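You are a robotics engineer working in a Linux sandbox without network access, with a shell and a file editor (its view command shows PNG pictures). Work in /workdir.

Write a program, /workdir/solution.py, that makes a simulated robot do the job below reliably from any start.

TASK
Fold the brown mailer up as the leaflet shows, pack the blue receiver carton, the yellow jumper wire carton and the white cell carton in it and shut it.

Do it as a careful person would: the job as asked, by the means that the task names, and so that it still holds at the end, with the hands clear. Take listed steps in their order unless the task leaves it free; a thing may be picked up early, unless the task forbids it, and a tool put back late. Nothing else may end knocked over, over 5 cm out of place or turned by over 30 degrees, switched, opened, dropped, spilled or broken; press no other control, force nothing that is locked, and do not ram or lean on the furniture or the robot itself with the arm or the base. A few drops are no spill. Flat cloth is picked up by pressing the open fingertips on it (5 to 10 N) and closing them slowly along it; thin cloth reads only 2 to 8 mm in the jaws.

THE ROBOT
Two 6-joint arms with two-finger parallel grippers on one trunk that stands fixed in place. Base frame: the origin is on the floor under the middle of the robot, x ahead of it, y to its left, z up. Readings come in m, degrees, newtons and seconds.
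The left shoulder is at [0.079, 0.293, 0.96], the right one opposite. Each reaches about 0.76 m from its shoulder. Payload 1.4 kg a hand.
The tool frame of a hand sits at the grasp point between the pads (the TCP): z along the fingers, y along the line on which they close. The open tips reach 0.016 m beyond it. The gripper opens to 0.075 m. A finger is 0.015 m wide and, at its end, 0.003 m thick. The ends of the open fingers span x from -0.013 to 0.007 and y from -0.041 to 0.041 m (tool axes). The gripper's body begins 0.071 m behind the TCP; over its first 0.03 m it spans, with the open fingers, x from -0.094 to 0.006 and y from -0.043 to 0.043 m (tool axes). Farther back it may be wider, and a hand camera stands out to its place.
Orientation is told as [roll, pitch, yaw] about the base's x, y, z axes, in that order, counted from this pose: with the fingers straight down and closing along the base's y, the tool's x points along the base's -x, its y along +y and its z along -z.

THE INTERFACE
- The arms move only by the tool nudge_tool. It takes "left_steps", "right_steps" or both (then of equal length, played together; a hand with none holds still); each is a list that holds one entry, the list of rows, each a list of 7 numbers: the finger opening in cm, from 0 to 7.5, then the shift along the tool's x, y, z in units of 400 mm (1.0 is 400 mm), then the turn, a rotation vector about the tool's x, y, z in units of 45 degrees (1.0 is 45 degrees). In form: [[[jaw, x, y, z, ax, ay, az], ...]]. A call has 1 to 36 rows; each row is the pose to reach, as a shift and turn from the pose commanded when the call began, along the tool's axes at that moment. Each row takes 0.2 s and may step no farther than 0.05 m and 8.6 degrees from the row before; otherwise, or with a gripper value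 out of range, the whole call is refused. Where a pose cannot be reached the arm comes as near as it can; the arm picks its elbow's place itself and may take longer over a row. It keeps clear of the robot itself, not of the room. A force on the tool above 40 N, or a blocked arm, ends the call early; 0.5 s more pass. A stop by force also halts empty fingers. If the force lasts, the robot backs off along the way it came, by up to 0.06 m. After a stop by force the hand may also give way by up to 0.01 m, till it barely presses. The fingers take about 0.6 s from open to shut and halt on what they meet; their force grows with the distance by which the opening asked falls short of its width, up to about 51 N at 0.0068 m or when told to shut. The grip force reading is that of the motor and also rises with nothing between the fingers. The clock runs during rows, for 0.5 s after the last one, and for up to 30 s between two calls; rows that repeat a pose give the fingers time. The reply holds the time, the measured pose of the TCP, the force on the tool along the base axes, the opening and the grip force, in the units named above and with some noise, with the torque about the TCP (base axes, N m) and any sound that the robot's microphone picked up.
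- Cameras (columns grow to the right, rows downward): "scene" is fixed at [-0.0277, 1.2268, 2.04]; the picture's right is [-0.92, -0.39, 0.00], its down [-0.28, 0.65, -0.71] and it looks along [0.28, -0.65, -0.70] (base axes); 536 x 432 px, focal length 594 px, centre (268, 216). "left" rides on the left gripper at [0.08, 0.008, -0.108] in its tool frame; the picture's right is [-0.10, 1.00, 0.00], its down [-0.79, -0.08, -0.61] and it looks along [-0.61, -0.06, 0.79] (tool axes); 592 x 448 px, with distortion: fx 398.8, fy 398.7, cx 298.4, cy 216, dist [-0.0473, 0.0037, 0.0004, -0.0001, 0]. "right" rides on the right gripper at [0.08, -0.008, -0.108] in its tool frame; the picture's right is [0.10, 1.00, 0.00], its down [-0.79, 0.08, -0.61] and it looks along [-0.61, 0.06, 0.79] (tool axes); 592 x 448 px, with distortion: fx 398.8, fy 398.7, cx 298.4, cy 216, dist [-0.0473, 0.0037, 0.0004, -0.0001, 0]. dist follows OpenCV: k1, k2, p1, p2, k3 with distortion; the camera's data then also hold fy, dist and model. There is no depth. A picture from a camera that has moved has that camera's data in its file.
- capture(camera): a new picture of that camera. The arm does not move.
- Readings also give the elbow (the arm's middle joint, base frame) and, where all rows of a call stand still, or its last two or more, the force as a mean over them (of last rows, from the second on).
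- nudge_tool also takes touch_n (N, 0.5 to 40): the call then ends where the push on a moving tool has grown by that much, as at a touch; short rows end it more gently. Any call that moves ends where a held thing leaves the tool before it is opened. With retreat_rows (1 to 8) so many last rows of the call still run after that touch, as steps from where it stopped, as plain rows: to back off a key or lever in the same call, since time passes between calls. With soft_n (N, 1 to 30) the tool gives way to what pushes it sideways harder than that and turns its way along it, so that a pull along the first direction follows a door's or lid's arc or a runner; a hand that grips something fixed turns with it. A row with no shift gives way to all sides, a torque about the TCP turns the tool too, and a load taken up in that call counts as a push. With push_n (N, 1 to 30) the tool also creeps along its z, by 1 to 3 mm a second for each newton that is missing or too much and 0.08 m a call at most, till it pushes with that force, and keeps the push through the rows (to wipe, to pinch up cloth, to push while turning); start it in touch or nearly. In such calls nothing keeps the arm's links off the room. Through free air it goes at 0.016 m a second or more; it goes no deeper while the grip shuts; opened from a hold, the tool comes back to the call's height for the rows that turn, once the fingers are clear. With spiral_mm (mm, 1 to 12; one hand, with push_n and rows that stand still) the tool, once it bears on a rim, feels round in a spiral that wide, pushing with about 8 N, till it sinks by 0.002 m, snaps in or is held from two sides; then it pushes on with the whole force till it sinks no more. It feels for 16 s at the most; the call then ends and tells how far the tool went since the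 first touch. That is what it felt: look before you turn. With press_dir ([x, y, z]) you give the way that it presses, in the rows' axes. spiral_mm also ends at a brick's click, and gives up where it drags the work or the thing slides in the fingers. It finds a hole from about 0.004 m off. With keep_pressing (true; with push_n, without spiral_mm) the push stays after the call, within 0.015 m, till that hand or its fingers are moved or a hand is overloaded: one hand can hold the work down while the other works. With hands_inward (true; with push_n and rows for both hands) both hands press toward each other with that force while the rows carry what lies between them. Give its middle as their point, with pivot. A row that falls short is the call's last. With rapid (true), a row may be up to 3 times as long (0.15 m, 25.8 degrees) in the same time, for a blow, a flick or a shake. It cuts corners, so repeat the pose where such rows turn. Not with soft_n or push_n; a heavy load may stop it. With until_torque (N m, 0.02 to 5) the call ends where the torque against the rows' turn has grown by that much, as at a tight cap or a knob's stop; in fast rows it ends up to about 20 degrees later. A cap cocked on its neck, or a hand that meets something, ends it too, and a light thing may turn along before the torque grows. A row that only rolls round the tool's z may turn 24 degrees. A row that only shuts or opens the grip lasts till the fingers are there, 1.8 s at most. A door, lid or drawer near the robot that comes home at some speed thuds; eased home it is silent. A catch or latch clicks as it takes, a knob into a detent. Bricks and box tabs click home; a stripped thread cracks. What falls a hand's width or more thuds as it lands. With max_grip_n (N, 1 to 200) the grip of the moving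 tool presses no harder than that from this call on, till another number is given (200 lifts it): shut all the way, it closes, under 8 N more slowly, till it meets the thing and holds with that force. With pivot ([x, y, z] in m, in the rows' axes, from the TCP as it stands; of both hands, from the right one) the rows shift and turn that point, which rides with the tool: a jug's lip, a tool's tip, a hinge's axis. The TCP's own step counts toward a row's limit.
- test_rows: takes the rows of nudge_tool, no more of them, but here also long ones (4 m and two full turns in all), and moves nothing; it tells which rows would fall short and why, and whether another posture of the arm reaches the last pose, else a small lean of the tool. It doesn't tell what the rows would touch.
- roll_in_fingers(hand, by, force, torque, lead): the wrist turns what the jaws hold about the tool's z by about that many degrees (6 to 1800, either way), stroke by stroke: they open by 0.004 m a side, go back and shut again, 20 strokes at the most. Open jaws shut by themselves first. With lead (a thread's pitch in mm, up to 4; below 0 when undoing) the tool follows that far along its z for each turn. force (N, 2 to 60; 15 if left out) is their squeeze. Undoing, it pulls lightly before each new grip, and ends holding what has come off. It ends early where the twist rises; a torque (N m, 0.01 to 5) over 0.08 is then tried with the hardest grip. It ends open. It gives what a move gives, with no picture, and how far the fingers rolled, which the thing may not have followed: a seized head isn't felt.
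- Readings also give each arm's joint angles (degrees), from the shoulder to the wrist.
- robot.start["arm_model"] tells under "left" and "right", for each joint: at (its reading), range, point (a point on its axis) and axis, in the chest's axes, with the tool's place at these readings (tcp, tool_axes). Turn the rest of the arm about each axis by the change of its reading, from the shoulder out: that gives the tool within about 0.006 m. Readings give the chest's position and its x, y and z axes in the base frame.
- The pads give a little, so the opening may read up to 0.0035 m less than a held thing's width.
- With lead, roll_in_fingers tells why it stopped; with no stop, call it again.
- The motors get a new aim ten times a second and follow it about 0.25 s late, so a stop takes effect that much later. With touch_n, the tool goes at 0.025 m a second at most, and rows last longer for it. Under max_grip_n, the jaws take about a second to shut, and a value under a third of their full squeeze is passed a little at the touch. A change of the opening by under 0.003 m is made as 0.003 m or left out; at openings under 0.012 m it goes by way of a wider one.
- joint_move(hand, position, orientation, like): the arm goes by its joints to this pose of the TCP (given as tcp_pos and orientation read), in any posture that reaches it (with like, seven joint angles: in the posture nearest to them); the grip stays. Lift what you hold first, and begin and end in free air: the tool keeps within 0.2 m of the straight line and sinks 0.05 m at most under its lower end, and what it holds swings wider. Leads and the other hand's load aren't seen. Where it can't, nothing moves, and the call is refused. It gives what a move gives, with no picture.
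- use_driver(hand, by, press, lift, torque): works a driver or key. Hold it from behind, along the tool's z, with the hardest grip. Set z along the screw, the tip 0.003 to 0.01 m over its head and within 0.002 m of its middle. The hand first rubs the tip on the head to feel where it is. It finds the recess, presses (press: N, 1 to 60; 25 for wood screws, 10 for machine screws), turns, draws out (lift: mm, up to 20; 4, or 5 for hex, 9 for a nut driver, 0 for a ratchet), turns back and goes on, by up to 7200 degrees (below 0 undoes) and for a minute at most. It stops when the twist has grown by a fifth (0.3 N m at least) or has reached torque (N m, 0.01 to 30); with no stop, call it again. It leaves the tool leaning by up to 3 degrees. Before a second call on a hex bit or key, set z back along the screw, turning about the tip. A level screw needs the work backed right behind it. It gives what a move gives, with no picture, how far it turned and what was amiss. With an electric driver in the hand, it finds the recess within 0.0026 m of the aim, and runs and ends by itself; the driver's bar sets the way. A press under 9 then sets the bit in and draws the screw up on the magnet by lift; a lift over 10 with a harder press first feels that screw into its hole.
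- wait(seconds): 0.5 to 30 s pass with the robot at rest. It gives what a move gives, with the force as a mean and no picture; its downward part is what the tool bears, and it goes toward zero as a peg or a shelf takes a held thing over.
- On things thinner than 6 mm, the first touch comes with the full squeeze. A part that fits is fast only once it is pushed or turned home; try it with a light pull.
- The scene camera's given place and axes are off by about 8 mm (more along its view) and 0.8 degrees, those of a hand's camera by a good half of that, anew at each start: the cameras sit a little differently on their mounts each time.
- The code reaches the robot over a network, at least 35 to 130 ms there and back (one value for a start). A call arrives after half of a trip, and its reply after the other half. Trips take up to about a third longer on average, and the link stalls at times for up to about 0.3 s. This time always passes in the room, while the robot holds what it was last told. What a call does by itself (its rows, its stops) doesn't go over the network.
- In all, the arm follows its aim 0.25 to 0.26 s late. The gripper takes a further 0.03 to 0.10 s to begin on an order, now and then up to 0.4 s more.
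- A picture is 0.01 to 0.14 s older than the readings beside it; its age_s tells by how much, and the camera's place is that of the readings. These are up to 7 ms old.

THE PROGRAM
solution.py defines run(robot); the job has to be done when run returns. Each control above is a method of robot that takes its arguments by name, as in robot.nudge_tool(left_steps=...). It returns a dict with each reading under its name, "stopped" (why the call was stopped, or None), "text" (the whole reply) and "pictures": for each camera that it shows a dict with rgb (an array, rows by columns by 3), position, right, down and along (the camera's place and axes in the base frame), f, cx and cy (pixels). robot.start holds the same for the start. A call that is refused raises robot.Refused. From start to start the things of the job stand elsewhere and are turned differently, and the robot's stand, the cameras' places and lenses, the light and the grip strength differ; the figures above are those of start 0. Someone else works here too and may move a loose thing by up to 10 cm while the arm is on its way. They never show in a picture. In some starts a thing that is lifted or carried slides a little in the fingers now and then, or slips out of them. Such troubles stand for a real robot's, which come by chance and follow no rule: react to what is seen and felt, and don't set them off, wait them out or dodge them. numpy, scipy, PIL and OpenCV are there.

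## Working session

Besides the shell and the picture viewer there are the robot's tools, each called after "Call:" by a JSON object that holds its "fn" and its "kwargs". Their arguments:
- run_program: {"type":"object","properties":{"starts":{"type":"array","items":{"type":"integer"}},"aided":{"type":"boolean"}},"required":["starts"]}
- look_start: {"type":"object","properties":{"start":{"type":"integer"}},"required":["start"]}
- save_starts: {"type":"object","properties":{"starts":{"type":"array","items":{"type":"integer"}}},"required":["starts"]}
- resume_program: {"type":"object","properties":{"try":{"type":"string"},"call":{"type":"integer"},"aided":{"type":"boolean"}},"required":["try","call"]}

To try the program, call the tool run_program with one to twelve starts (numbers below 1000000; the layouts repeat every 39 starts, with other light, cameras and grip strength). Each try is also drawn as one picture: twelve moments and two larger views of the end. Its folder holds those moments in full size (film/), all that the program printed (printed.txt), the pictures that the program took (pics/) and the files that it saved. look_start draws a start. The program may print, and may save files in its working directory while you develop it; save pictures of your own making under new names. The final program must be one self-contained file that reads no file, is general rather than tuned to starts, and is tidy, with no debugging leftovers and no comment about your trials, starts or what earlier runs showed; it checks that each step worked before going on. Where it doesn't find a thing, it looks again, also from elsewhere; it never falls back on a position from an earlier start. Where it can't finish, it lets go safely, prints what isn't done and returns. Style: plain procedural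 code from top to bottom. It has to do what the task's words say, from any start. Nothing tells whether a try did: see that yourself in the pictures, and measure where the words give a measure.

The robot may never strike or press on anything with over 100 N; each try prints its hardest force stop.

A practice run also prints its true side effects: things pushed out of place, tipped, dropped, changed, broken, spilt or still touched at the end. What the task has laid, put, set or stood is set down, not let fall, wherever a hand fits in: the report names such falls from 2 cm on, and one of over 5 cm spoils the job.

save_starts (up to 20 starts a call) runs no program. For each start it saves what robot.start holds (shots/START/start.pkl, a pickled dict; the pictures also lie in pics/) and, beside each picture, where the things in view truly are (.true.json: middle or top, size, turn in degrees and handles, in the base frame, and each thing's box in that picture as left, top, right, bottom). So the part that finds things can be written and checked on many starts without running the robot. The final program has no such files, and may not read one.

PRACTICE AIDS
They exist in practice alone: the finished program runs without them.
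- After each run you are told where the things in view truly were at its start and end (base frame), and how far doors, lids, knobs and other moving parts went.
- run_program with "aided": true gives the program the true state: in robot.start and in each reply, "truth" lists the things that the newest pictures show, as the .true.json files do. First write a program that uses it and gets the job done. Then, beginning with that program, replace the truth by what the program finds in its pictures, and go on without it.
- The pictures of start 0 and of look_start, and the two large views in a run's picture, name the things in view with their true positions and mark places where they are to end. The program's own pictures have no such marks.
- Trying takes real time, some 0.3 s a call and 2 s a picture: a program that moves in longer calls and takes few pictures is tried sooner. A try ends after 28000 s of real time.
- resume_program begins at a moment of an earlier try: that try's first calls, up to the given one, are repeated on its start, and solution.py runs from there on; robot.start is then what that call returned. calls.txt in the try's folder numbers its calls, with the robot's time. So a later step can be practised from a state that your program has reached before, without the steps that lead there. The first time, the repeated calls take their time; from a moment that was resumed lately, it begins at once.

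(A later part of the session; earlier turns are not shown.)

```bash
cd /workdir && cat src/e_sides.py src/h_main.py; cat dev.py
```

```text
# --------------------------------------------------------------- the sides
# Here the lid points ahead.

HOLDS = {"right": ((0.435, 0.155, 0.066), (0.44, 0.15, 0.044)), "left": ((0.42, 0.10, 0.044), (0.44, 0.15, 0.044))}
ROLLED = {"front ear": 89.5, "back ear": 89.5, "outer": 89.6, "top": 84.0, "inner": 96.0}


def way_on(hand, bench, direction):
    return bench[:3, :3] @ mirror(hand) @ direction


def beside(hand, jaw=0.0):
    travel(hand, hand_at(hand, bench_of(), (0, 0.22, 0.12), 45, -15), jaw)


def pinch(hand, pose, force=200):
    """Shuts the jaws and tells how thick the thing between them is."""
    move({hand: [pose]}, jaw=0.0, rest=5, max_grip_n=force)
    return world["reply"][hand + "_grip_width"]


def flap_stage(hand, bench, hinge, end, angle, radius, height, lean, pitch):
    """The shut fingers on the outside of a flap whose crease stands upright at the far (+1) or near (-1) end."""
    cos, sin = np.cos(np.radians(angle)), np.sin(np.radians(angle))
    proud = 0.0035 + 0.005 * abs(cos)
    point = end * (0.054 - radius * sin + proud * cos), hinge + radius * cos + proud * sin, height
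    return hand_at(hand, bench, point, lean, pitch), way_on(hand, bench, (-end * cos, -sin, 0)), 0.0


def fold_flap(hand, stage, approach, top):
    """Folds a flap well past square and holds it there, so that it springs back to about square."""
    go(hand, *approach, jaw=0.0, speed=0.12, rest=1)
    settle(hand)
    go(hand, stage(-10)[0], speed=0.08)
    swing(hand, [stage(angle) for angle in np.linspace(5, top, 12)], 1.5, 6)
    mark("flap", hand)
    world["robot"].wait(seconds=20)
    go(hand, *[stage(angle)[0] for angle in np.linspace(top - 10, 62, 6)], backed_off(stage(62)[0], 0.07), speed=0.08)


def fold_back_ear(hand):
    """Folds the back ear in from the side, under the wing."""
    def stage(angle):
        height = np.interp(angle, (0, 80), (0.02, 0.03))
        give = 0.001 if world["rolled"] else np.interp(angle, (-10, 25, 70, 120), (0.006, 0.003, 0.004, 0.009))
        return flap_stage(hand, shifted(bench, give * bench[:3, 0]), 0.0873, 1, angle,
                          np.interp(angle, (-35, -10), (0.045, 0.037)), height,
                          np.interp(angle, (0, 90), (60, 52)), np.interp(angle, (0, 50, 130), (-5, -15, -40)))

    bench = held_for(hand)
    beside(hand)
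    fold_flap(hand, stage, [backed_off(stage(-35)[0], 0.07), stage(-35)[0]], 149 if world["rolled"] else 168)
    world["angles"]["back ear" + SIGN[hand]] = 92.0


def fold_front_ear(hand):
    def stage(angle):
        return flap_stage(hand, bench, 0.0873, -1, angle, 0.037, 0.036, 28, np.interp(angle, (-20, 20, 90, 140), (-22, -27, -20, -12)))

    bench = held_for(hand)
    travel(hand, hand_at(hand, bench, (-0.05, 0.17, 0.12), 30, -25), 0.0)
    fold_flap(hand, stage, [shifted(stage(-20)[0], 0.045 * Z), stage(-20)[0]], 147)
    world["angles"]["front ear" + SIGN[hand]] = 90.0


def right_back_wall(hand):
    """Pushes the back wall upright from behind, under the wing."""
    def at(ahead, out=0.075):
        return hand_at(hand, bench, (ahead, out, 0.034), 70, -2, 0, (0.0065, 0, 0))

    bench = held_for(hand)
    beside(hand)
    go(hand, hand_at(hand, bench, (0.02, 0.19, 0.09), 50, -10), at(0.085, 0.16), at(0.085), jaw=0.0, rest=1)
    settle(hand)
    go(hand, at(0.062), (at(0.055), way_on(hand, bench, (-2, 0, 0))), speed=0.03, rest=2)
    mark("upright", hand)
    go(hand, at(0.07), at(0.075, 0.10), speed=0.03)
    go(hand, at(0.075, 0.16), hand_at(hand, bench, (0.02, 0.20, 0.09), 30, -5))
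    world["angles"]["back"] = 87.0


def roll_stage(hand, bench, outer, rolled, lean, jaw=None, outside=None):
    """The inner fingertip on the inner wall, which has rolled so far on the outer wall."""
    def toward(angle):
        return np.array([np.cos(np.radians(angle)), np.sin(np.radians(angle))])

    total = outer + rolled
    radius = np.interp(rolled, (100, 150), (0.042, 0.054))
    out, up = (np.array([0.0909, 0.0015]) + 0.063 * toward(outer) + 0.0067 * toward(outer + min(rolled, 90))
               + radius * toward(total) + 0.0025 * toward(total - 90))
    jaw = outside - out - 0.001 if jaw is None else jaw
    ahead, pitch = (np.interp(total, (60, 150), ends) for ends in ((0, 0.02), (-25, -44)))
    pose = hand_at(hand, bench, (ahead, out, up), lean, pitch, 0, (0.004, -jaw / 2 - 0.001, 0))
    return pose, across(hand, bench, min(total, 185)), jaw


def palm_press(hand, bench, force, lean=0.0):
    """The pose astride a rolled wall in which the palm bears on its top, and the wrench for that."""
    pose = hand_at(hand, bench, (0.023, 0.087, 0.011), lean, -44)
    return pose, np.r_[-force * Z, np.cross(pose[:3, :3] @ (0.006, 0, -0.085), -force * Z)]


def lift_side(hand):
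    """Swings a side wall up by its cut edge."""
    def lifted(angle, out=0.0):
        return hand_at(hand, bench, on_arc(0.0909, 0.116 + out, angle, 0, 0.0015), 48, -20, 0, (0, 0.02, 0))

    bench, begin = held_for(hand), angle_of("outer" + SIGN[hand])
    if begin < 10:
        get_under(hand, bench, 0.2203, 0.04, 7)
    else:
        travel(hand, lifted(10, 0.05), 0.04)
    go(hand, *[(lifted(a), across(hand, bench, a)) for a in np.linspace(10, 88, 12)], speed=0.08, rest=2)
    go(hand, *[lifted(a) for a in np.linspace(88, 35, 6)], lifted(35, 0.04), speed=0.1)
    world["angles"]["outer" + SIGN[hand]] = 60.0


def roll_side(hand):
    """Rolls the inner wall down over the ears and pinches the two walls together."""
    def stage(*values):
        return roll_stage(hand, bench, *values)

    bench = held_for(hand)
    first = stage(30, 0, 55, 0)[0]
    travel(hand, shifted(backed_off(first, 0.06), 0.02 * Z), 0.0)
    go(hand, backed_off(first, 0.04), rest=1)
    go(hand, first, speed=0.08)
    force = swing(hand, [stage(45, 0, 55, 0), stage(60, 0, 48, 0), stage(75, 0, 40, 0), stage(90, 0, 35, 0),
                         stage(90, 15, 30, 0.015), stage(90, 30, 25, 0.02), stage(90, 45, 20, 0.03),
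                         stage(90, 60, 15, 0.045), stage(90, 75, 8, 0.06)], 1, 6)
    mark("r75", hand)
    swing(hand, [stage(90, rolled, 0, None, outside) for rolled, outside in
                 ((90, 0.108), (105, 0.108), (120, 0.104), (135, 0.097), (150, 0.095), (155, 0.095))], force, 8)
    mark("r155", hand)
    astride = palm_press(hand, bench, 0)[0]
    for jaw in (0.027, 0.02, 0.013):
        go(hand, (shifted(astride, way_on(hand, bench, (0, 0.004 - jaw / 2, 0))), -2 * Z), jaw=jaw, rest=2)
    fine("j13")
    pinch(hand, astride)
    aside = (true_pose(hand) - astride)[:3, 3] @ bench[:3, 1]
    world["box"] = shifted(world["box"], aside * bench[:3, 1])
    go(hand, palm_press(hand, bench_of(), 5), rest=1)
    fine("pinched")


def latch(hand):
    """Rolls a side wall and presses it down with the palm till its tabs click into their slots."""
    clicks = world["clicks"]
    roll_side(hand)
    checkpoint("astride" + SIGN[hand])
    free_front()
    bench = bench_of()
    for lean, press, squeeze in ((-5, 20, 10), (-7, 23, 14), (-2, 23, 5), (-5, 23, 8)):
        pinch(hand, palm_press(hand, bench, 0))
        fine("hard")
        go(hand, palm_press(hand, bench, press, lean), rest=2)
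        fine("palm")
        pinch(hand, palm_press(hand, bench, press, lean), squeeze)
        fine("eased")
        if world["clicks"] > clicks:
            pinch(hand, palm_press(hand, bench, 18), 20)
            fine("home")
            world["rolled"].append(hand)
            world["angles"].update({name + SIGN[hand]: angle for name, angle in ROLLED.items()}, front=89.0, back=89.0)
            break
    astride = palm_press(hand, bench, 0)[0]
    go(hand, astride, rest=1)
    go(hand, shifted(astride, 0.005 * Z), jaw=0.03, rest=3)
    go(hand, backed_off(shifted(astride, 0.03 * Z), 0.05), hand_at(hand, bench, (-0.06, 0.13, 0.13), 5, -30), speed=0.12)


def front_grip(hand, box, out, rise=0.0):
    """The hand astride the front wall, so far to its own side."""
    wall = box @ frame(spin(Z, 90)) @ frame(spin(Y, -2), (-0.054, 0, 0))
    return hand_at(hand, wall, (0, out + 0.4 * rise, 0.038 + rise), 0, -40, -90)


def reaches_front(hand, out, *boxes):
    return all(fits(hand, front_grip(hand, box, out, rise), 4) for box in boxes for rise in (0, 0.075))


def hold_front(hand, x, y, out=0.044):
    """Pinches the front wall and takes the mailer to a place."""
    travel(hand, front_grip(hand, world["box"], out, 0.075), 0.036)
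    grip = front_grip(hand, world["box"], out)
    go(hand, grip, speed=0.1, rest=1)
    settle(hand)
    world["holder"] = hand
    if not 0.0012 < pinch(hand, grip, 30) < 0.006:
        raise Hindered("the front wall isn't between the fingers")
    carry(hand, x, y)


def carry(hand, x, y):
    """Slides the mailer in the hand to a place, with its lid ahead, and holds it down there."""
    box, target = world["box"], flat_frame(x, y, -np.pi / 2)
    grip = np.linalg.inv(box) @ arms[hand]["goal"]
    shares = np.linspace(0, 1, 3 + int(gap(box, target)[1] / 10))
    path = [frame(blend(box, target, share)[:3, :3], blend(box, target, share ** 2)[:3, 3]) for share in shares]
    go(hand, *[shifted(stop @ grip, 0.004 * Z) for stop in path], speed=0.06, rest=1)
    settle(hand)
    go(hand, target @ grip, (target @ grip, -8 * Z), speed=0.03, rest=2)
    world.update(box=target, place=np.array([x, y]))


def bring_mailer(x, y, out):
    """Takes the mailer to a place with whichever hand can do that, and lets go."""
    boxes = world["box"], flat_frame(x, y, -np.pi / 2)
    ways = [(hand, aside) for hand in HANDS for aside in (out, 0.01, -0.03) if reaches_front(hand, aside, *boxes)]
    hand, out = (ways or [("left", out)])[0]
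    travel_round(OTHER[hand], park_pose(OTHER[hand]))
    hold_front(hand, x, y, out)
    free_front()
    look(hand)


def free_front():
    hand, world["holder"] = world["holder"], None
    if hand:
        pose = arms[hand]["goal"]
        go(hand, pose, rest=1)
        go(hand, pose, jaw=0.036, rest=2)
        go(hand, backed_off(shifted(pose, 0.03 * Z), 0.07), speed=0.12)
        stand_by(hand)


def stands_at(x, y, within, degrees):
    distance, angle = gap(world["box"], flat_frame(x, y, -np.pi / 2))
    return distance < within and angle < degrees


def held_for(hand):
    """Has the other hand hold the mailer where this hand's work is within reach; gives the bench frame."""
    x, y, out = HOLDS[hand][len(world["rolled"]) == 2]
    for _ in range(4):
        gripping = world["holder"] == OTHER[hand] and world["reply"][OTHER[hand] + "_grip_width"] > 0.0008
        if gripping and stands_at(x, y, 0.02, 7):
            return bench_of()
        if world["holder"]:
            free_front()
            look(hand)
        if not stands_at(x, y, 0.2, 30) or not reaches_front(OTHER[hand], out, world["box"]):
            bring_mailer(x, y, 0.01)
        hold_front(OTHER[hand], x, y, out)
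        stand_by(hand)
        look(hand)
    raise Hindered("the mailer can't be brought to the work place")


def fold_side(hand):
    sign = SIGN[hand]
    work(hand, fold_back_ear, ("back ear" + sign, "back"), 68)
    work(hand, fold_front_ear, ("front ear" + sign, "back ear" + sign, "back"), 68)
    checkpoint("ears" + sign)
    if not world["rolled"]:
        work(hand, right_back_wall, ("back",), 81)
    work(hand, lift_side, ("outer" + sign,), 35)
    checkpoint("lifted" + sign)
    work(hand, latch, ("inner" + sign, "top" + sign, "outer" + sign), done=lambda: hand in world["rolled"])
# ------------------------------------------------------------------ the job

def choose_place():
    """Keeps the work within the stretch of table on which the things lie."""
    outline = outline_at(world["box"])
    corners = np.vstack([footprint(name, pose) for name, pose in world["cartons"].items()])
    world["near"] = min(walls_outline()[:, 0].min(), corners[:, 0].min())
    world["far"] = max(outline[:, 0].max(), corners[:, 0].max(), 0.62)
    world["right"] = min(-0.15, min(pose[1, 3] for pose in world["cartons"].values()))
    world["place"] = np.array([np.clip(world["far"] - 0.235, 0.4, 0.43), 0.13])


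def find_things():
    find_mailer()
    find_cartons(*CARTONS)
    choose_place()


def lay_out_blank():
    """Brings the blank to the work place and refines the calibration there."""
    for _ in range(3):
        place_blank()
        if calibrate_again():
            return
        stand_by(*HANDS)
        look("right")


def raise_walls():
    stand_by(*HANDS)
    work("left", raise_back_wall, ("back",), 70)
    checkpoint("back")
    work("right", raise_front_wall, ("front", "back"), 72)


def fold_lid_flaps():
    stand_by("left")
    look("left")
    for hand in ("right", "left"):
        work(hand, fold_wing, ("wing" + SIGN[hand], "lid"), 83)
    checkpoint("wings")
    work("right", crease_tuck, ("tuck", "lid"), 35)


def clear_hands():
    for hand in HANDS:
        travel_round(hand, park_pose(hand), 0.075)


def give_up():
    """Lets go of the mailer, puts a carton in the hand back where it lay and takes the hands away."""
    if "place" not in world:
        return
    with suppress(Unfinished, Hindered, world["robot"].Refused):
        recover()
        if in_hand():
            travel_round("right", shifted(world["taken_at"], 0.09 * Z))
            pose = shifted(world["taken_at"], touch_down(world["taken_at"], 2.5) * Z)
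            go("right", pose, jaw=CARTONS[world["carrying"]][1] + 0.015, rest=3)
            world["carrying"] = None
            go("right", shifted(pose, 0.09 * Z))
        clear_hands()


JOB = (("find the mailer and the cartons", find_things),
       ("slide the blank to the work place", lay_out_blank),
       ("raise the back and front walls", raise_walls),
       ("fold the right side", lambda: fold_side("right")),
       ("fold the left side", lambda: fold_side("left")),
       ("pack the cartons", pack),
       ("fold the lid's wings and tuck", fold_lid_flaps),
       ("shut the lid", lambda: work("left", shut_lid, ("lid", "tuck"), 92)),
       ("park the hands", clear_hands))


def run(robot):
    set_up(robot)
    for number, (_, step) in enumerate(JOB):
        try:
            step()
        except (Unfinished, Hindered, robot.Refused) as trouble:
            give_up()
            print(f"Stopped: {trouble}. Not done: " + "; ".join(name for name, _ in JOB[number:]) + ".")
            return
    print("The mailer is folded, packed and shut.")
# ---- development helpers (not part of the final program)
import pickle,os,sys,time as _time,traceback
np.set_printoptions(precision=4,suppress=True,linewidth=200)
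_LOG=open('log.txt','a')
def log(*a): print(*a,file=_LOG,flush=True)
class Proxy:
    def __init__(s,robot,n=0): s.r=robot;s.n=n;s.start=robot.start;s.Refused=robot.Refused;s.truth={}
    def __getattr__(s,name):
        f=getattr(s.r,name)
        def call(**k):
            s.n+=1; r=f(**k)
            for t in r.get('truth') or []: s.truth[t['name']]=dict(t,n=s.n)
            x=[l for l in r['text'].split('\n') if not l.startswith(('stops so far','time_s','left_','right_','chest','taken','left joints allow','right joints allow'))]
            if (x or r.get('stopped')) and name!='test_rows': log('  !',s.n,r.get('stopped') or '',' / '.join(x)[:300])
            return r
        return call
def checkpoint(name):
    n=world['robot'].n
    pickle.dump((n,dict({k:v for k,v in world.items() if k!='robot'},_truth=world['robot'].truth),arms),open(f'ck_{name}.pkl','wb')); log('CK',name,n)
def restore(robot,run,name):
    import glob
    runs=run if isinstance(run,(list,tuple)) else [run]
    cands=[pickle.load(open(f,'rb')) for r in runs for f in glob.glob(f'/workdir/runs/{r if isinstance(r,str) else "%03d"%r}*/ck_{name}.pkl') if os.path.dirname(f)!=os.getcwd()]
    def far(c): return abs(c[1]['reply']['time_s']-robot.start['time_s'])*0.01+sum(np.abs(np.array(c[1]['reply'][h+'_joint angles'])-robot.start[h+'_joint angles']).sum() for h in HANDS)
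    n,w,a=min(cands,key=far); log('restored',n,round(far((n,w,a)),2))
    world.update(w);arms.update(a);world['robot']=Proxy(robot,n);world['robot'].truth=world.pop('_truth',{});[world.setdefault(k,v) for k,v in dict(carrying=None,holder=None,rolled=[]).items()]
    world['packed']=world['packed'] or {}
    for v in arms.values(): v['force']=np.r_[v['force'],np.zeros(6-len(v['force']))]
_SN=[0]
def snap(tag,*cams):
    out=[]
    for c in cams or ('scene',):
        v=take(c);_SN[0]+=1;out.append(v)
        cv2.imwrite(f's{_SN[0]:03d}_{tag}_{c[0]}.png',v['rgb'][:,:,::-1])
    log(tag,angles()); return out
def angles():
    T=world['robot'].truth; n=world['robot'].n
    s=' '.join(''.join(w[0] for w in k.split()[2:])+('d' if k.endswith('lid') else '')+('g' if k.endswith('wing') else '')+'=%.0f'%t['now'] for k,t in sorted(T.items()) if 'now' in t and t['n']>n-4 and abs(t['now'])>0.6)
    m=T.get('brown mailer')
    return s+(f" | {m['centre']} {m['yaw']} t{m['tilt']}" if m else '')
def where(hand,B=None):
    p=true_pose(hand); g=arms[hand]['goal']
    if B is not None: p=np.linalg.inv(B)@p; g=np.linalg.inv(B)@g
    return f"{hand[0]} at {np.round(p[:3,3]*1000,1)} goal {np.round(g[:3,3]*1000,1)} dq {np.round(np.degrees(inverse(hand,arms[hand]['sent'],arms[hand]['q'])[0]-read_joints(hand)),1)} F {world['reply'][hand+'_contact_force']}"
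def test(paths):
    to_tcp=frame(origin=-TIP);steps={}
    for hand,poses in paths.items():
        back=np.linalg.inv(arms[hand]['sent']@to_tcp);rows=[]
        for pose in poses:
            q=inverse(hand,pose,arms[hand]['q'])[0]; step=back@forward(hand,q-arms[hand]['offset'])@to_tcp
            rows.append(np.r_[100*arms[hand]['jaw'],step[:3,3]/0.4,turn_of(step[:3,:3])/np.radians(45)].tolist())
        steps[hand+'_steps']=[rows]
    return world['robot'].test_rows(**steps)['text']
def low(hand,pose,jaw): return (place(pose,grippts(hand,jaw))[:,2].min()-TABLE)*1000
_move=move
def move(paths,speed=0.15,jaw=None,rest=0,**o):
    for hand,poses in paths.items():
        j=jaw.get(hand) if isinstance(jaw,dict) else jaw; j=arms[hand]['jaw'] if j is None else j
        for k,p in enumerate(poses):
            p=p[0] if isinstance(p,tuple) else p
            z=low(hand,p,max(j,arms[hand]['jaw']) if k==0 else j)
            if z<-2.5: log(f'  ?? {hand} stop {k} is {z:.0f} mm under the table')
    _move(paths,speed,jaw,rest,**o)
    c=clearance(read_joints('left')+arms['left']['offset'],arms['left']['jaw'],read_joints('right')+arms['right']['offset'],arms['right']['jaw'])
    d=clearance(*[v for h in HANDS for v in (inverse(h,arms[h]['sent'],arms[h]['q'])[0],arms[h]['jaw'])])
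    if c[0]<0.015 or d[0]<0.025: log(f'  ?? arms {c[0]*1000:.0f} mm apart {c[1]} {c[2]}; commanded {d[0]*1000:.0f} {d[1]} {d[2]}')
def mark(tag,hand=None,cams=None):
    if hand: log('   ',where(hand,bench_of()))
    snap(tag,*(cams or ('scene',)))
def raw_box():
    T=world['robot'].truth; m=T['brown mailer']; yaw=np.radians(m['yaw']); P=[(0,0)];Q=[m['centre'][:2]]
    for k,p in (('front wall',(0,-0.054)),('back wall',(0,0.054)),('left outer wall',(-0.0909,0)),('right outer wall',(0.0909,0))):
        t=T.get('brown mailer '+k)
        if t and t['n']==m['n']: P.append(p);Q.append(t['pivot'][:2])
    P=np.array(P);Q=np.array(Q)
    f=least_squares(lambda v:np.r_[((P@turn(Z*v[2])[:2,:2].T+v[:2])-Q).ravel()/0.0003,(v[2]-yaw)/0.005],np.r_[Q[0],yaw]).x
    return flat_frame(*f)
def true_box(): return world['corr']@raw_box()
NAMES={'front':'front wall','back':'back wall','lid':'lid','tuck':'tuck flap'}
for _s,_w in (('+','right'),('-','left')):
    NAMES.update({'front ear'+_s:_w+' front ear','back ear'+_s:_w+' back ear','wing'+_s:_w+' lid wing','outer'+_s:_w+' outer wall','top'+_s:_w+' wall top','inner'+_s:_w+' inner wall'})
def true_angles():
    T=world['robot'].truth; return {k:T['brown mailer '+v]['now'] for k,v in NAMES.items() if 'brown mailer '+v in T}
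def keep(tag,views,**more):
    _SN[0]+=1; n=world['robot'].n
    for v in views: cv2.imwrite(f"s{_SN[0]:03d}_{tag}_{v['name'][0]}.png",v['rgb'][:,:,::-1])
    pickle.dump(dict(tag=tag,views=views,world={k:v for k,v in world.items() if k not in('robot','views','reply')},arms=arms,box=true_box() if AIDED() else None,angles=true_angles(),
        cartons={c:true_carton(c) for c in CARTONS if AIDED() and any(k.startswith(c) for k in world['robot'].truth)},truth=world['robot'].truth,n=n,**more),open(f'k{_SN[0]:03d}.pkl','wb'))
AIDED=lambda: 'corr' in world and bool(world['robot'].truth)
_take=take; LAST={}
def take(name):
    LAST[name]=_take(name); return LAST[name]
_locate=locate
def locate(hand,names):
    prior=dict(box=world['box'],angles=dict(world['angles'])); ok=_locate(hand,names); now=dict(box=world['box'],angles=world['angles'])
    for v in LAST.values(): v.pop('planes',None)
    world.update(prior); keep('look',[LAST[hand],LAST['scene']],names=names,est=now); world.update(now)
    T=true_angles() if AIDED() else {}; s=''
    if AIDED(): s=f"err {np.round((world['box']-true_box())[:2,3]*1000,1)} {np.degrees(wrap(heading(world['box'])-heading(true_box()))):.1f}"
    log('look',hand[0],'' if ok else 'NOT FOUND',' '.join(f"{n}={angle_of(n):.0f}/{T.get(n,np.nan):.0f}" for n in names),s,'moved',np.round((world['box']-prior['box'])[:2,3]*1000))
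    return ok
_spot=spot_carton
def spot_carton(view,name,middle,reach,floors=(TABLE,),least=0.55,swivel=90):
    p=_spot(view,name,middle,reach,floors,least,swivel)
    if not view.get('kept'): view['kept']=1; keep('carton',[view],name=name)
    if p is not None:
        s=''
        if AIDED() and any(k.startswith(name) for k in world['robot'].truth): T=true_carton(name); s=f"err {np.round((p-T)[:2,3]*1000,1)} {(np.degrees(heading(p)-heading(T))+90)%180-90:.1f}"
        log('carton',name,np.round(p[:3,3],3),s)
    return p
STAGES=['found','placed','front','right','left','packed','tuck','shut','parked']
for _s,(_w,_f) in zip(STAGES,JOB): globals()['stage_'+_s]=_f
def stages(robot,run=None,after=None,last='parked'):
    if run: restore(robot,run,after)
    else: set_up(Proxy(robot))
    try:
        for s in STAGES[STAGES.index(after)+1 if after else 0:STAGES.index(last)+1]:
            globals()['stage_'+s](); checkpoint(s)
    except Exception: log(traceback.format_exc()[-900:]); snap('fail','scene','left','right')
def guarded(f):
    def run(robot):
        try: f(robot)
        except Exception: log(traceback.format_exc()[-600:]); snap('fail','scene','left','right')
    return run
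TRACE=[0]
def trace(hand,force,lag):
    if not TRACE[0]: return
    take('scene'); take(hand); a=true_angles(); B=np.linalg.inv(bench_of()); log(' '.join(f'{k}={a[k]:.0f}' for k in TRACE[0]),f'    f={force:.1f} lag={lag*1000:.1f}',np.round((B@true_pose(hand))[:3,3]*1000),np.round((B@arms[hand]['goal'])[:3,3]*1000))
def true_carton(name):
    t=[v for k,v in world['robot'].truth.items() if k.startswith(name)][0]
    return world['corr']@flat_frame(*t['centre'][:2],np.radians(t['yaw']+90))
def cartons():
    if not AIDED(): return [log('   ',n,'est',np.round(p[:2,3]*1000),round(np.degrees(heading(p)))) for n,p in world['packed'].items()]
    B=np.linalg.inv(bench_of(true_box()))
    for n in world['packed']:
        t=[v for k,v in world['robot'].truth.items() if k.startswith(n)][0]; c=B@true_carton(n)
        log('   ',n,np.round(c[:2,3]*1000),round(np.degrees(heading(c))),t['centre'][2],t['tilt'],'est',np.round(world['packed'][n][:2,3]*1000),round(np.degrees(heading(world['packed'][n]))),'age',world['robot'].n-t['n'])
def fine(tag):
     a=true_angles(); log(tag,' '.join(f'{k}={v:.1f}' for k,v in a.items() if abs(v)>3 and k[:3] in ('top','inn','bac') and 'ear' not in k),'w',[world['reply'][h+'_grip_width'] for h in HANDS],'clicks',world['clicks'])
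def found_box():
    if 'brown mailer' not in world['robot'].truth: return
    world['corr']=world['box']@np.linalg.inv(raw_box()); log('absolute',np.round((world['box']-raw_box())[:2,3]*1000,1),round(np.degrees(heading(world['corr'])),2))
def resume(robot,run,last='parked'):
    import glob
    def far(f):
        c=pickle.load(open(f,'rb')); return abs(c[1]['reply']['time_s']-robot.start['time_s'])*0.01+sum(np.abs(np.array(c[1]['reply'][h+'_joint angles'])-robot.start[h+'_joint angles']).sum() for h in HANDS)
    fs=[f for s in STAGES for f in glob.glob(f'/workdir/runs/{run}*/ck_{s}.pkl') if os.path.dirname(f)!=os.getcwd()]
    stages(robot,run,os.path.basename(min(fs,key=far))[3:-4],last)
def restore_k(robot,run,k):
    import glob
    d=pickle.load(open(glob.glob(f'/workdir/runs/{run}*/k{k:03d}.pkl')[0],'rb')); world.update(d['world']); arms.update(d['arms'])
    world.update(robot=Proxy(robot,d['n']),reply=robot.start,views=[]); world['robot'].truth=d['truth']; log('restored',d['n']); return d
def watch(*hands):
    global send
    _s=send
    def send(aims,**k):
        try: _s(aims,**k)
        finally:
            for h in hands:
                if h in aims: log(world['robot'].n,where(h),np.degrees(read_joints(h)+arms[h]['offset']-arms[h]['q']).round(1),world['reply'][h+'_ft_torque'])
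```

```bash
cd /workdir && cat src/d_fold.py src/g_lid.py
```

```text
# ----------------------------------------------------------------- folding
# A bench frame stands on the table under the mailer with x ahead. Points on it are told as
# (ahead, outward, up), outward being the side of the hand concerned.

OTHER = {"left": "right", "right": "left"}
SIGN = {"left": "-", "right": "+"}


def bench_of(box=None):
    box = world["box"] if box is None else box
    quarters = np.round(heading(box) / (np.pi / 2))
    return box @ frame(turn(-Z * quarters * np.pi / 2))


def mirror(hand):
    return np.diag([1.0, -SIDE[hand], 1.0])


def hand_at(hand, bench, point, lean=0.0, pitch=0.0, yaw=0.0, touch=(0, 0, 0)):
    """The pose that puts a point of the hand at a point of the bench, the wrist leaning outward."""
    axes = spin(X, -lean) @ spin(Z, yaw) @ spin(Y, pitch) @ DOWN
    flip = mirror(hand)
    return bench @ frame(flip @ axes @ flip, flip @ (np.asarray(point, float) - axes @ touch))


def push(hand, bench, inward=0.0, down=0.0):
    return bench[:3, :3] @ mirror(hand) @ (0, -inward, -down)


def backed_off(pose, distance):
    return pose @ frame(origin=(0, 0, -distance))


def room_for(pose, jaw):
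    """How far the hand's hull in this pose stays from the mailer."""
    corners = hand_corners(jaw)
    points = place(pose, (corners[:, None] * 2 + corners).reshape(-1, 3) / 3)
    poses, rooms = panel_poses(world["box"], world["angles"]), []
    for name, (_, _, _, outline) in PANELS.items():
        local = place(np.linalg.inv(poses[name]), points)
        rooms.append(np.linalg.norm(local - np.clip(local, (*outline.min(0), 0), (*outline.max(0), BOARD)), axis=1).min())
    return min(rooms)


def travel_round(hand, pose, jaw=None, rest=0):
    """Takes a hand to a pose, by a detour where the mailer stands in its way."""
    @lru_cache(None)
    def leg(first, last):
        q = arms[hand]["q"] if first is None else solve(hand, stops[first], 0.5)
        path = joint_path(hand, q, pose if last is None else stops[last])
        return min(room_for(step, opening) for step in path), path

    begin, opening = arms[hand]["goal"], arms[hand]["jaw"] if jaw is None else jaw
    x, y = world["box"][:2, 3]
    side = np.clip(y - SIDE[hand] * 0.23, -0.2, 0.4)
    stops = [tool((x + ahead, side, TABLE + 0.13), 10 * SIDE[hand], pitch) for ahead, pitch in ((-0.07, -15), (0.13, -30))]
    stops += [frame(end[:3, :3], (end[0, 3] - back, across, max(end[2, 3], TABLE + height))) for end in (begin, pose)
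              for back, across, height in ((0.035, side, 0.11), (0.035, end[1, 3], 0.11), (0, end[1, 3], 0.27))]
    stops = [stop for stop in stops if fits(hand, stop, 1)]
    enough, ways = min(0.025, room_for(pose, 0.075) - 0.004, room_for(begin, opening) - 0.004), []
    for order in (order for count in range(3) for order in permutations(range(len(stops)), count)):
        rooms, paths = zip(*map(leg, (None, *order), (*order, None)))
        ways.append((min(rooms), sum(paths, [])))
        if min(rooms) > enough:
            break
    log("TIGHT way", hand, len(ways), round(max(way[0] for way in ways), 3)) if max(way[0] for way in ways) < 0.012 else 0
    follow(hand, max(ways, key=lambda way: way[0])[1], 0.22, jaw, rest)


def stand_by(*hands):
    """Takes hands to their sides of the mailer, from where their cameras see it."""
    for hand in hands:
        pose = hand_at(hand, flat_frame(*world["place"], 0), (-0.08, 0.2, 0.19), 12, -17, -45)
        if gap(arms[hand]["goal"], pose)[0] > 1e-4:
            travel_round(hand, pose, None if hand == "right" and world["carrying"] else 0.075, rest=2)


def withdraw():
    """Takes both hands off the work, the way their fingers point."""
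    for hand in HANDS:
        synchronise(hand)
        pose, width = arms[hand]["goal"], world["reply"][hand + "_grip_width"]
        if pose[2, 3] < TABLE + 0.17 or room_for(pose, width) < 0.03:
            with suppress(Hindered):
                if not (hand == "right" and world["carrying"]):
                    go(hand, pose, jaw=min(0.075, width + 0.025 * (width > 0.001)), rest=2)
                go(hand, backed_off(shifted(pose, 0.01 * Z), 0.07), speed=0.08)
    world["holder"] = None


def recover():
    """Takes both hands off the work and back to their sides."""
    for _ in range(3):
        with suppress(Hindered):
            withdraw()
            return stand_by(*HANDS)
    raise Unfinished("the hands can't get clear of the work")


def look(hand, *panels):
    """Finds the mailer anew, and the angles of these panels; where a hand doesn't see it, the other one looks."""
    if locate(hand, panels):
        return
    free_front()
    for looker in (OTHER[hand], hand):
        travel_round(OTHER[looker], park_pose(OTHER[looker]))
        stand_by(looker)
        if locate(looker, panels):
            return stand_by(*HANDS)
    raise Unfinished("the mailer is lost from sight")


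def angle_of(panel):
    return world["angles"].get(panel, 0.0)


def work(hand, step, panels, least=0, done=None):
    """Does a step and looks at the panels that it moves, until the first of them is folded far enough."""
    for _ in range(4):
        try:
            step(hand)
            stand_by(hand)
        except Hindered:
            log("HINDERED", step.__name__, sys.exc_info()[1])
            recover()
        look(hand, *panels)
        if done() if done else angle_of(panels[0]) >= least:
            return
        log("AGAIN", step.__name__)
    raise Unfinished(f"the mailer's panel '{panels[0]}' doesn't stay folded")


def on_arc(hinge, radius, angle, ahead=0.0, proud=0.004):
    """A point just outside a panel that turns up about a crease which runs ahead."""
    cos, sin = np.cos(np.radians(angle)), np.sin(np.radians(angle))
    return ahead, hinge + radius * cos + proud * sin, BOARD / 2 + radius * sin - proud * cos


def hold_down(hand, bench, point, lean, pitch, high=0.08):
    """Presses the shut fingers on the card and leaves them there."""
    def at(height):
        return hand_at(hand, bench, (*point, height), lean, pitch)

    travel(hand, at(high), 0.0, rest=2)
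    go(hand, at(0.015), rest=1)
    go(hand, at(0.005), (at(0.004), -16 * Z), speed=0.04, rest=2)


def let_go(hand, high=0.08):
    pose = arms[hand]["goal"]
    go(hand, pose, shifted(pose, 0.02 * Z), speed=0.05)
    go(hand, shifted(pose, high * Z))


def get_under(hand, bench, edge, jaw, squeeze):
    """Lifts a panel's cut edge by friction, then tips the outer finger under it."""
    first = np.degrees(np.arcsin(0.006 / jaw))

    def at(out, up, lean=first, pitch=0.0, yaw=-8.0):
        return hand_at(hand, bench, (0, edge + out, up), lean, pitch, yaw, (-0.005, jaw / 2, 0))

    travel(hand, at(0.010, 0.06), jaw, rest=2)
    go(hand, at(0.010, 0.01), rest=2)
    settle(hand)
    go(hand, at(0.008, 0.001), (at(0.006, 0), push(hand, bench, 0, 4)), speed=0.03, rest=1)
    force = push(hand, bench, squeeze, 0)
    go(hand, (at(0, 0), push(hand, bench, 4, 4)), (at(0, 0), push(hand, bench, 7, 4)), (at(0, 0), force), speed=0.03, rest=1)
    go(hand, (at(-0.001, 0.018), force), speed=0.03, rest=1)
    go(hand, (at(-0.001, 0.018, first, -30), force), (at(-0.001, 0.018, 20, -30, 0), force),
       (at(-0.001, 0.018, 40, -30, 0), 0.7 * force), at(-0.014, 0.016, 50, -15, 0), speed=0.03, rest=1)


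def across(hand, bench, angle):
    """The way in which a panel with a crease that runs ahead is pushed at this angle."""
    return push(hand, bench, np.sin(np.radians(angle)), -np.cos(np.radians(angle)))


def swing(hand, stages, force=2.0, limit=9.0):
    """Follows a panel through stages (pose, way to push, opening), with as much force as it takes to keep up."""
    for pose, along, jaw in stages:
        for _ in range(4):
            go(hand, (pose, force * along), speed=0.06, jaw=jaw, rest=1)
            lag = (pose - true_pose(hand))[:3, 3] @ along
            trace(hand, force, lag)
            levers = jacobian_at(hand, arms[hand]["q"])[:3].T @ along
            before, force = force, np.clip(force + 0.7 * lag / np.sum(levers ** 2 / STIFFNESS), 0, limit)
            if lag < 0.007 or before == limit:
                break
    return force


# ----------------------------------------------------- front and back walls
# The blank is first turned until its lid points to the left.

PRESS_SPOTS = np.array([(x * side, y, 0) for side in (1, -1)
                        for x, y in ((0.11, -0.083), (0.125, 0), (0.11, 0.083), (0.105, 0.175), (0.19, 0))])
BLANK_MIDDLE = np.array([0.0, 0.05, 0.0])


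def turning_path(blank, count=25):
    """Poses that turn the blank about its own middle while they take it to the work place."""
    angle = heading(blank) - 2 * np.pi * (heading(blank) > np.radians(150))
    begin, end = place(blank, BLANK_MIDDLE)[:2], world["place"] + BLANK_MIDDLE[:2]
    return [flat_frame(*(begin + share * (end - begin)), angle * (1 - share)) @ frame(origin=-BLANK_MIDDLE)
            for share in np.linspace(0, 1, count)]


def pressing_pose(hand, blank, spot, height):
    point = place(blank, spot)
    pitch = np.interp(point[0], (0.28, 0.34, 0.5, 0.6), (5, -12, -15, -35))
    return hand_at(hand, flat_frame(*point[:2], 0), (0, 0, height), 20, pitch)


def stroke(path, press=9.0):
    """Slides the flat blank along a path under the shut fingers of both hands."""
    stages = path[0], path[len(path) // 2], path[-1]
    points = np.array([place(blank, PRESS_SPOTS) for blank in stages])
    usable = {hand: [i for i, spot in enumerate(PRESS_SPOTS) if points[:, i, 0].min() > world["near"] + 0.02
                     and all(fits(hand, pressing_pose(hand, blank, spot, height)) for blank in stages for height in (0.003, 0.07))]
              for hand in HANDS}
    pairs = [(np.clip(points[:, i, 1] - points[:, j, 1], 0, 0.24).min() - 0.3 * np.abs(points[:, (i, j), 0] - 0.42).max(), i, j)
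             for i in usable["left"] for j in usable["right"] if (points[:, i, 1] - points[:, j, 1]).min() > 0.14]
    if not pairs:
        return False
    spots = dict(zip(HANDS, PRESS_SPOTS[list(max(pairs)[1:])]))
    log("stroke", spots)

    def at(hand, blank, height=0.003):
        return pressing_pose(hand, blank, spots[hand], height)

    def drag(hand, a, b):
        step = (at(hand, b) - at(hand, a))[:3, 3]
        return at(hand, b), press * (0.6 * step / (np.linalg.norm(step) + 1e-4) - Z)

    for hand in HANDS:
        travel(hand, at(hand, path[0], 0.07), 0.0)
    move({hand: [at(hand, path[0], 0.015)] for hand in HANDS}, rest=1)
    move({hand: [at(hand, path[0], 0.004), (at(hand, path[0]), -press * Z)] for hand in HANDS}, 0.04, rest=2)
    move({hand: [drag(hand, a, b) for a, b in zip(path, path[1:])] for hand in HANDS}, 0.3, rest=2)
    move({hand: [(at(hand, path[-1]), -2 * Z), at(hand, path[-1], 0.02), at(hand, path[-1], 0.07)] for hand in HANDS}, 0.08)
    world["box"] = path[-1]
    return True


def turn_blank():
    """One stroke toward the work place, as long a one as the hands can make."""
    first = turning_path(world["box"])
    turns = max(1, np.ceil(abs(wrap(heading(first[1]) - heading(first[0]))) * 24 / np.radians(48)))
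    for count in (turns, turns + 1, 2 * turns + 1):
        if stroke(turning_path(world["box"], int(16 * count + 1))[:17]):
            break
    else:
        raise Unfinished("the hands can't slide the mailer to the work place")
    stand_by(*HANDS)
    look("right")


def blank_in_place():
    return np.linalg.norm(world["box"][:2, 3] - world["place"]) < 0.018 and abs(heading(world["box"])) < np.radians(9)


def wall_stage(hand, bench, angle, ahead, leans):
    """The shut fingers on the outside of the front or back wall."""
    pose = hand_at(hand, bench, on_arc(0.054, 0.05, angle, ahead), np.clip(115 - angle, *leans), -10)
    return pose, across(hand, bench, angle), 0.0


def place_blank():
    """Makes room for the folding and brings the flat blank to the work place."""
    for _ in range(9):
        if blank_in_place():
            return
        try:
            clear_cartons()
            turn_blank()
        except Hindered:
            log("HINDERED place", sys.exc_info()[1])
            recover()
            look("right")
    raise Unfinished("the blank can't be slid to the work place")


def raise_back_wall(hand):
    """Swings lid and back wall up by the tuck's edge, then folds the wall well past upright and holds it there."""
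    def edge(angle, out=0.0):
        return hand_at(hand, bench, on_arc(0.054, 0.213 + out, angle, 0, 0.0015), 48, -15, 0, (0, 0.0375, 0))

    def stage(angle):
        return wall_stage(hand, bench, angle, 0, (25, 65))

    if angle_of("back") < 6:
        place_blank()
    bench, begin = bench_of(), max(5.0, angle_of("back") - 6)
    hold_down("right", bench, (0, 0.035), 52, -10)
    if angle_of("back") < 6:
        get_under(hand, bench, 0.2815, 0.075, 5.5)
    else:
        travel(hand, edge(begin, 0.05))
    go(hand, *[edge(angle) for angle in np.linspace(begin, 115, 12)], speed=0.1, rest=3)
    mark("raised", hand)
    go(hand, *[edge(angle) for angle in np.linspace(115, 44, 6)], edge(44, 0.04), speed=0.1)
    go(hand, hand_at(hand, bench, (0, 0.26, 0.09), 55, -12), jaw=0.0, rest=3)
    go(hand, backed_off(stage(42)[0], 0.1), stage(42)[0], speed=0.1)
    swing(hand, [stage(angle) for angle in (55, 70, 85, 100, 112, 124, 134, 142, 148, 152)], 1, 9)
    mark("over", hand)
    for _ in range(4):
        world["robot"].wait(seconds=30)
    go(hand, *[stage(angle)[0] for angle in np.linspace(135, 66, 8)], backed_off(stage(66)[0], 0.08), speed=0.08)
    world["angles"]["back"] = 80.0
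    let_go("right", 0.05)
    go(hand, hand_at(hand, bench, (-0.02, 0.22, 0.12), 30, -10))
    stand_by("right")


def raise_front_wall(hand):
    """Tips the blank by its lid to get the fingers under the front wall, and folds that like the back wall."""
    def lid(angle, radius=0.195):
        return hand_at("left", bench, on_arc(0.054, radius, angle, 0, -0.004), 0, -10)

    def stage(angle):
        return wall_stage(hand, bench, angle, 0.04, (55, 62))

    def low(out, up):
        return hand_at(hand, bench, (0.04, out, up), 62, -10)

    bench = bench_of()
    travel(hand, low(0.15, 0.06), 0.0)
    travel_round("left", hand_at("left", bench, (0, 0.17, 0.27), 10, -20), 0.0)
    go("left", lid(96, 0.26), lid(96))
    go("left", *[lid(angle) for angle in np.linspace(96, 52, 10)], speed=0.08, rest=2)
    mark("tipped", "left")
    go(hand, low(0.13, 0.012), low(0.102, 0.005), rest=1)
    settle(hand)
    go("left", *[lid(angle) for angle in np.linspace(52, 100, 10)], speed=0.08, rest=2)
    hold_down("left", bench, (-0.025, 0.012), 2, -26)
    swing(hand, [stage(angle) for angle in np.arange(15, 146, 10)], 4)
    mark("over", hand)
    world["robot"].wait(seconds=25)
    go(hand, *[stage(angle)[0] for angle in np.linspace(140, 66, 8)], backed_off(stage(66)[0], 0.05), speed=0.06)
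    world["angles"]["front"] = 83.0
    stand_by(hand)
    let_go("left", 0.11)
# ----------------------------------------------------------------- the lid
# Angles of the lid and the tuck are counted from upright, toward the robot.

LID_CREASE = np.array([0.055, 0.0, 0.0647])


def leaning(angle):
    """The directions along a panel and out of its outer face."""
    axes = spin(Y, -angle)
    return axes[:, 2], axes[:, 0]


def hold_side(hand):
    """Presses the shut fingers on the top of a side wall, clear of the lid's way."""
    def at(up):
        return hand_at(hand, bench, (-0.035, 0.0885, up), 30, -25)

    bench = bench_of()
    travel(hand, backed_off(at(0.08), 0.06), 0.0)
    go(hand, at(0.076), rest=1)
    settle(hand)
    go(hand, at(0.067), (at(0.066), -(18 if hand == "left" else 13) * Z), speed=0.03, rest=2)


def leave(hand, distance=0.07):
    pose = arms[hand]["goal"]
    go(hand, pose, backed_off(shifted(pose, 0.01 * Z), 0.01), speed=0.05)
    go(hand, backed_off(shifted(pose, 0.01 * Z), distance))
    stand_by(hand)


def tuck_grip(bench, angle, out=0.048):
    corner = LID_CREASE + 0.1048 * leaning(-1)[0]
    return bench @ frame(spin(Y, -angle), corner) @ hand_at("right", np.eye(4), (0, out, 0.028), 0, -85, -90)


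def crease_tuck(hand):
    """Takes the tuck by its right end and turns it down about its crease."""
    if not stands_at(*HOLDS[hand][1][:2], 0.02, 8):
        held_for(hand)
    free_front()
    look("left")
    hold_side("left")
    stand_by(hand)
    look(hand)
    bench, begin = bench_of(), angle_of("tuck")
    travel(hand, tuck_grip(bench, begin, 0.15), 0.04)
    go(hand, tuck_grip(bench, begin), speed=0.1, rest=1)
    settle(hand)
    pinch(hand, tuck_grip(bench, begin))
    log("tuck pinched", world["reply"][hand + "_grip_width"])
    twist = np.r_[0, 0, 0, -0.2 * bench[:3, 1]]
    go(hand, *[(tuck_grip(bench, angle), twist) for angle in np.linspace(begin, 95, 13)[1:]], rest=1)
    mark("tuck", hand)
    go(hand, *[tuck_grip(bench, angle) for angle in np.linspace(95, 55, 6)])
    go(hand, tuck_grip(bench, 55), jaw=0.03, rest=2)
    go(hand, tuck_grip(bench, 55, 0.17))
    world["angles"]["tuck"] = 48.0
    stand_by(hand)
    leave("left")


def fold_wing(hand):
    def stage(angle):
        pose, way, jaw = flap_stage(hand, bench, 0.0793, 1, angle, 0.043, 0.12, 52,
                                    np.interp(angle, (0, 50, 130, 160), (-13, -20, -40, -50)))
        return shifted(pose, 0.002 * bench[:3, 0]), way, jaw

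    bench = held_for(hand)
    beside(hand)
    fold_flap(hand, stage, [backed_off(stage(-35)[0], 0.07), stage(-35)[0]], 159 if angle_of("wing" + SIGN[hand]) < 60 else 168)
    world["angles"]["wing" + SIGN[hand]] = 93.0


def across_lid(bench, point, roll):
    """The left hand with its jaws along the line ahead and its wrist rolled toward the robot."""
    return bench @ frame(spin(Y, -roll), point) @ tool((0, 0, 0), -90, -25) @ frame(origin=(-0.005, 0, 0))


def on_corner(bench, lid, tuck, radius=0.04):
    """The near fingertip on the tuck, the far one on the lid; the pose, the force it takes and the opening."""
    near = LID_CREASE + 0.1048 * leaning(lid)[0] + np.array([radius, 0.0015]) @ leaning(lid + tuck)
    roll = np.interp(lid, (0, 35, 60), (8, 10, 32))
    jaw = (0.002 + radius * np.sin(np.radians(tuck))) / np.cos(np.radians(lid - roll))
    jaw += np.interp(tuck, (75, 100), (0.012, 0))
    pose = across_lid(bench, near + spin(Y, -roll) @ X * jaw / 2, roll)
    force = -np.interp(tuck, (50, 100), (0.5, 4.3)) * leaning(lid + tuck)[1] - np.interp(lid, (25, 45), (0, 2.4)) * leaning(lid)[1]
    return pose, bench[:3, :3] @ force, jaw


def on_lid(bench, lid, jaw, roll, radius=0.07):
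    """The far fingertip on the lid."""
    far = LID_CREASE + np.array([radius, 0.0015]) @ leaning(lid)
    return across_lid(bench, far - spin(Y, -roll) @ X * jaw / 2, roll), -3.5 * bench[:3, :3] @ leaning(lid)[1], jaw


def steer(hand, stages, extra, plane, limit):
    """Follows stages (pose, force, opening), adding the force within a plane that keeps the tips on their way."""
    for pose, force, jaw in stages:
        go(hand, (pose, force + extra), speed=0.06, jaw=jaw, rest=1)
        lag = (pose - true_pose(hand))[:3, 3]
        levers = jacobian_at(hand, arms[hand]["q"])[:3]
        extra = extra + 0.4 * np.linalg.solve(levers / STIFFNESS @ levers.T + 0.002 * np.eye(3), lag)
        extra -= plane * (extra @ plane)
        extra *= min(1, limit / np.linalg.norm(extra))
    return extra


def shut_lid(hand):
    """Brings the lid down with one finger while the other bends the tuck in behind the front wall."""
    hold_side("right")
    stand_by(hand)
    look(hand)
    bench = bench_of()
    first = on_corner(bench, 0, 45)[0]
    travel(hand, shifted(first, 0.04 * Z + 0.08 * bench[:3, 1]), 0.045)
    go(hand, shifted(first, 0.04 * Z), shifted(first, 0.01 * Z), rest=1)
    settle(hand)
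    extra = np.zeros(3)
    for part in (((3, 55), (8, 65), (14, 75), (20, 85), (26, 94), (32, 102), (38, 108)), ((44, 112), (50, 113), (55, 113)),
                 ((59, 113),), ((63, 112),)):
        extra = steer(hand, [on_corner(bench, lid, tuck) for lid, tuck in part], extra, bench[:3, 1], 2.5)
        mark("l%d" % part[-1][0], hand)
    steer(hand, [on_lid(bench, *stage) for stage in ((66, 0.05, 32), (70, 0.056, 25), (74, 0.06, 15), (79, 0.06, 8),
                                                     (85, 0.06, 0), (90, 0.06, 0))], np.zeros(3), bench[:3, 1], 8)
    go(hand, (on_lid(bench, 90, 0.06, 0)[0], -12 * Z), rest=2)
    mark("pressed", hand)
    world["robot"].wait(seconds=30)
    let_go(hand)
    world["angles"].update(lid=90.0, tuck=90.0)
    stand_by(hand)
    leave("right")
```

```bash
cd /workdir && ls runs | tail -12 && sed -n '/CK ears+/,$p' runs/102*start19/log.txt | cut -c1-220 | head -50; ls runs/102*start19 | head -80
```

```text
099_start7
099_start9
100_start0
101_start0
102_start0
102_start12
102_start14
102_start19
102_start31
102_start9
103_start19
104_start19
CK ears+ 243
    r at [ 59.4 -78.2  25.8] goal [ 61.5 -75.2  34.1] dq [ 1.2 -2.2  0.7  0.5 -0.6  0.8] F [7.6, 1.4, -5.2]
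upright bw=92 fw=88 lfe=-1 rbe=94 rfe=91 | [0.437, 0.154, 0.742] -89.0 t0
  fit 0.91
look r  back=90/88 err [-0.1 -0.3] 0.1 moved [-1. -0.]
  fit 0.9
look r  outer+=-1/0 err [-0.  -0.5] 0.3 moved [ 0. -0.]
AGAIN lift_side
  fit 0.9
look r  outer+=-1/0 err [-0.2 -0.3] 0.6 moved [1. 0.]
AGAIN lift_side
  fit 0.91
look r  outer+=-1/0 err [ 0.1 -0.3] 0.5 moved [0. 0.]
AGAIN lift_side
  fit 0.91
look r  outer+=-1/0 err [ 0.3 -0.6] 0.6 moved [ 0. -1.]
AGAIN lift_side
Traceback (most recent call last):
  File "solution.py", line 2378, in stages
    globals()['stage_'+s](); checkpoint(s)
    ~~~~~~~~~~~~~~~~~~~~~^^
  File "solution.py", line 2168, in <lambda>
    ("fold the right side", lambda: fold_side("right")),
                                    ~~~~~~~~~^^^^^^^^^
  File "solution.py", line 1590, in fold_side
    work(hand, lift_side, ("outer" + sign,), 35)
    ~~~~^^^^^^^^^^^^^^^^^^^^^^^^^^^^^^^^^^^^^^^^
  File "solution.py", line 1120, in work
    raise Unfinished(f"the mailer's panel '{panels[0]}' doesn't stay folded")
<run_path>.Unfinished: the mailer's panel 'outer+' doesn't stay folded

fail bw=87 fw=88 lbe=-11 lfe=-1 rbe=94 rfe=91 | [0.438, 0.154, 0.742] -89.0 t0
calls.txt
ck_back.pkl
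ck_ears+.pkl
ck_found.pkl
ck_front.pkl
ck_placed.pkl
film
film.png
k001.pkl
k002.pkl
k003.pkl
k004.pkl
k005.pkl
k006.pkl
k009.pkl
k012.pkl
k013.pkl
k014.pkl
k016.pkl
k018.pkl
k020.pkl
k021.pkl
k022.pkl
k023.pkl
k024.pkl
log.txt
pics
printed.txt
s001_carton_r.png
s002_carton_r.png
s003_carton_r.png
s004_carton_r.png
s005_carton_r.png
s006_look_r.png
s006_look_s.png
s007_raised_s.png
s008_over_s.png
s009_look_l.png
s009_look_s.png
s010_tipped_s.png
s011_over_s.png
s012_look_r.png
s012_look_s.png
s013_look_l.png
s013_look_s.png
s014_look_r.png
s014_look_s.png
s015_flap_s.png
s016_look_r.png
s016_look_s.png
s017_flap_s.png
s018_look_r.png
s018_look_s.png
s019_upright_s.png
s020_look_r.png
s020_look_s.png
s021_look_r.png
s021_look_s.png
s022_look_r.png
s022_look_s.png
s023_look_r.png
s023_look_s.png
s024_look_r.png
s024_look_s.png
s025_fail_s.png
s026_fail_l.png
s027_fail_r.png
solution.py
```

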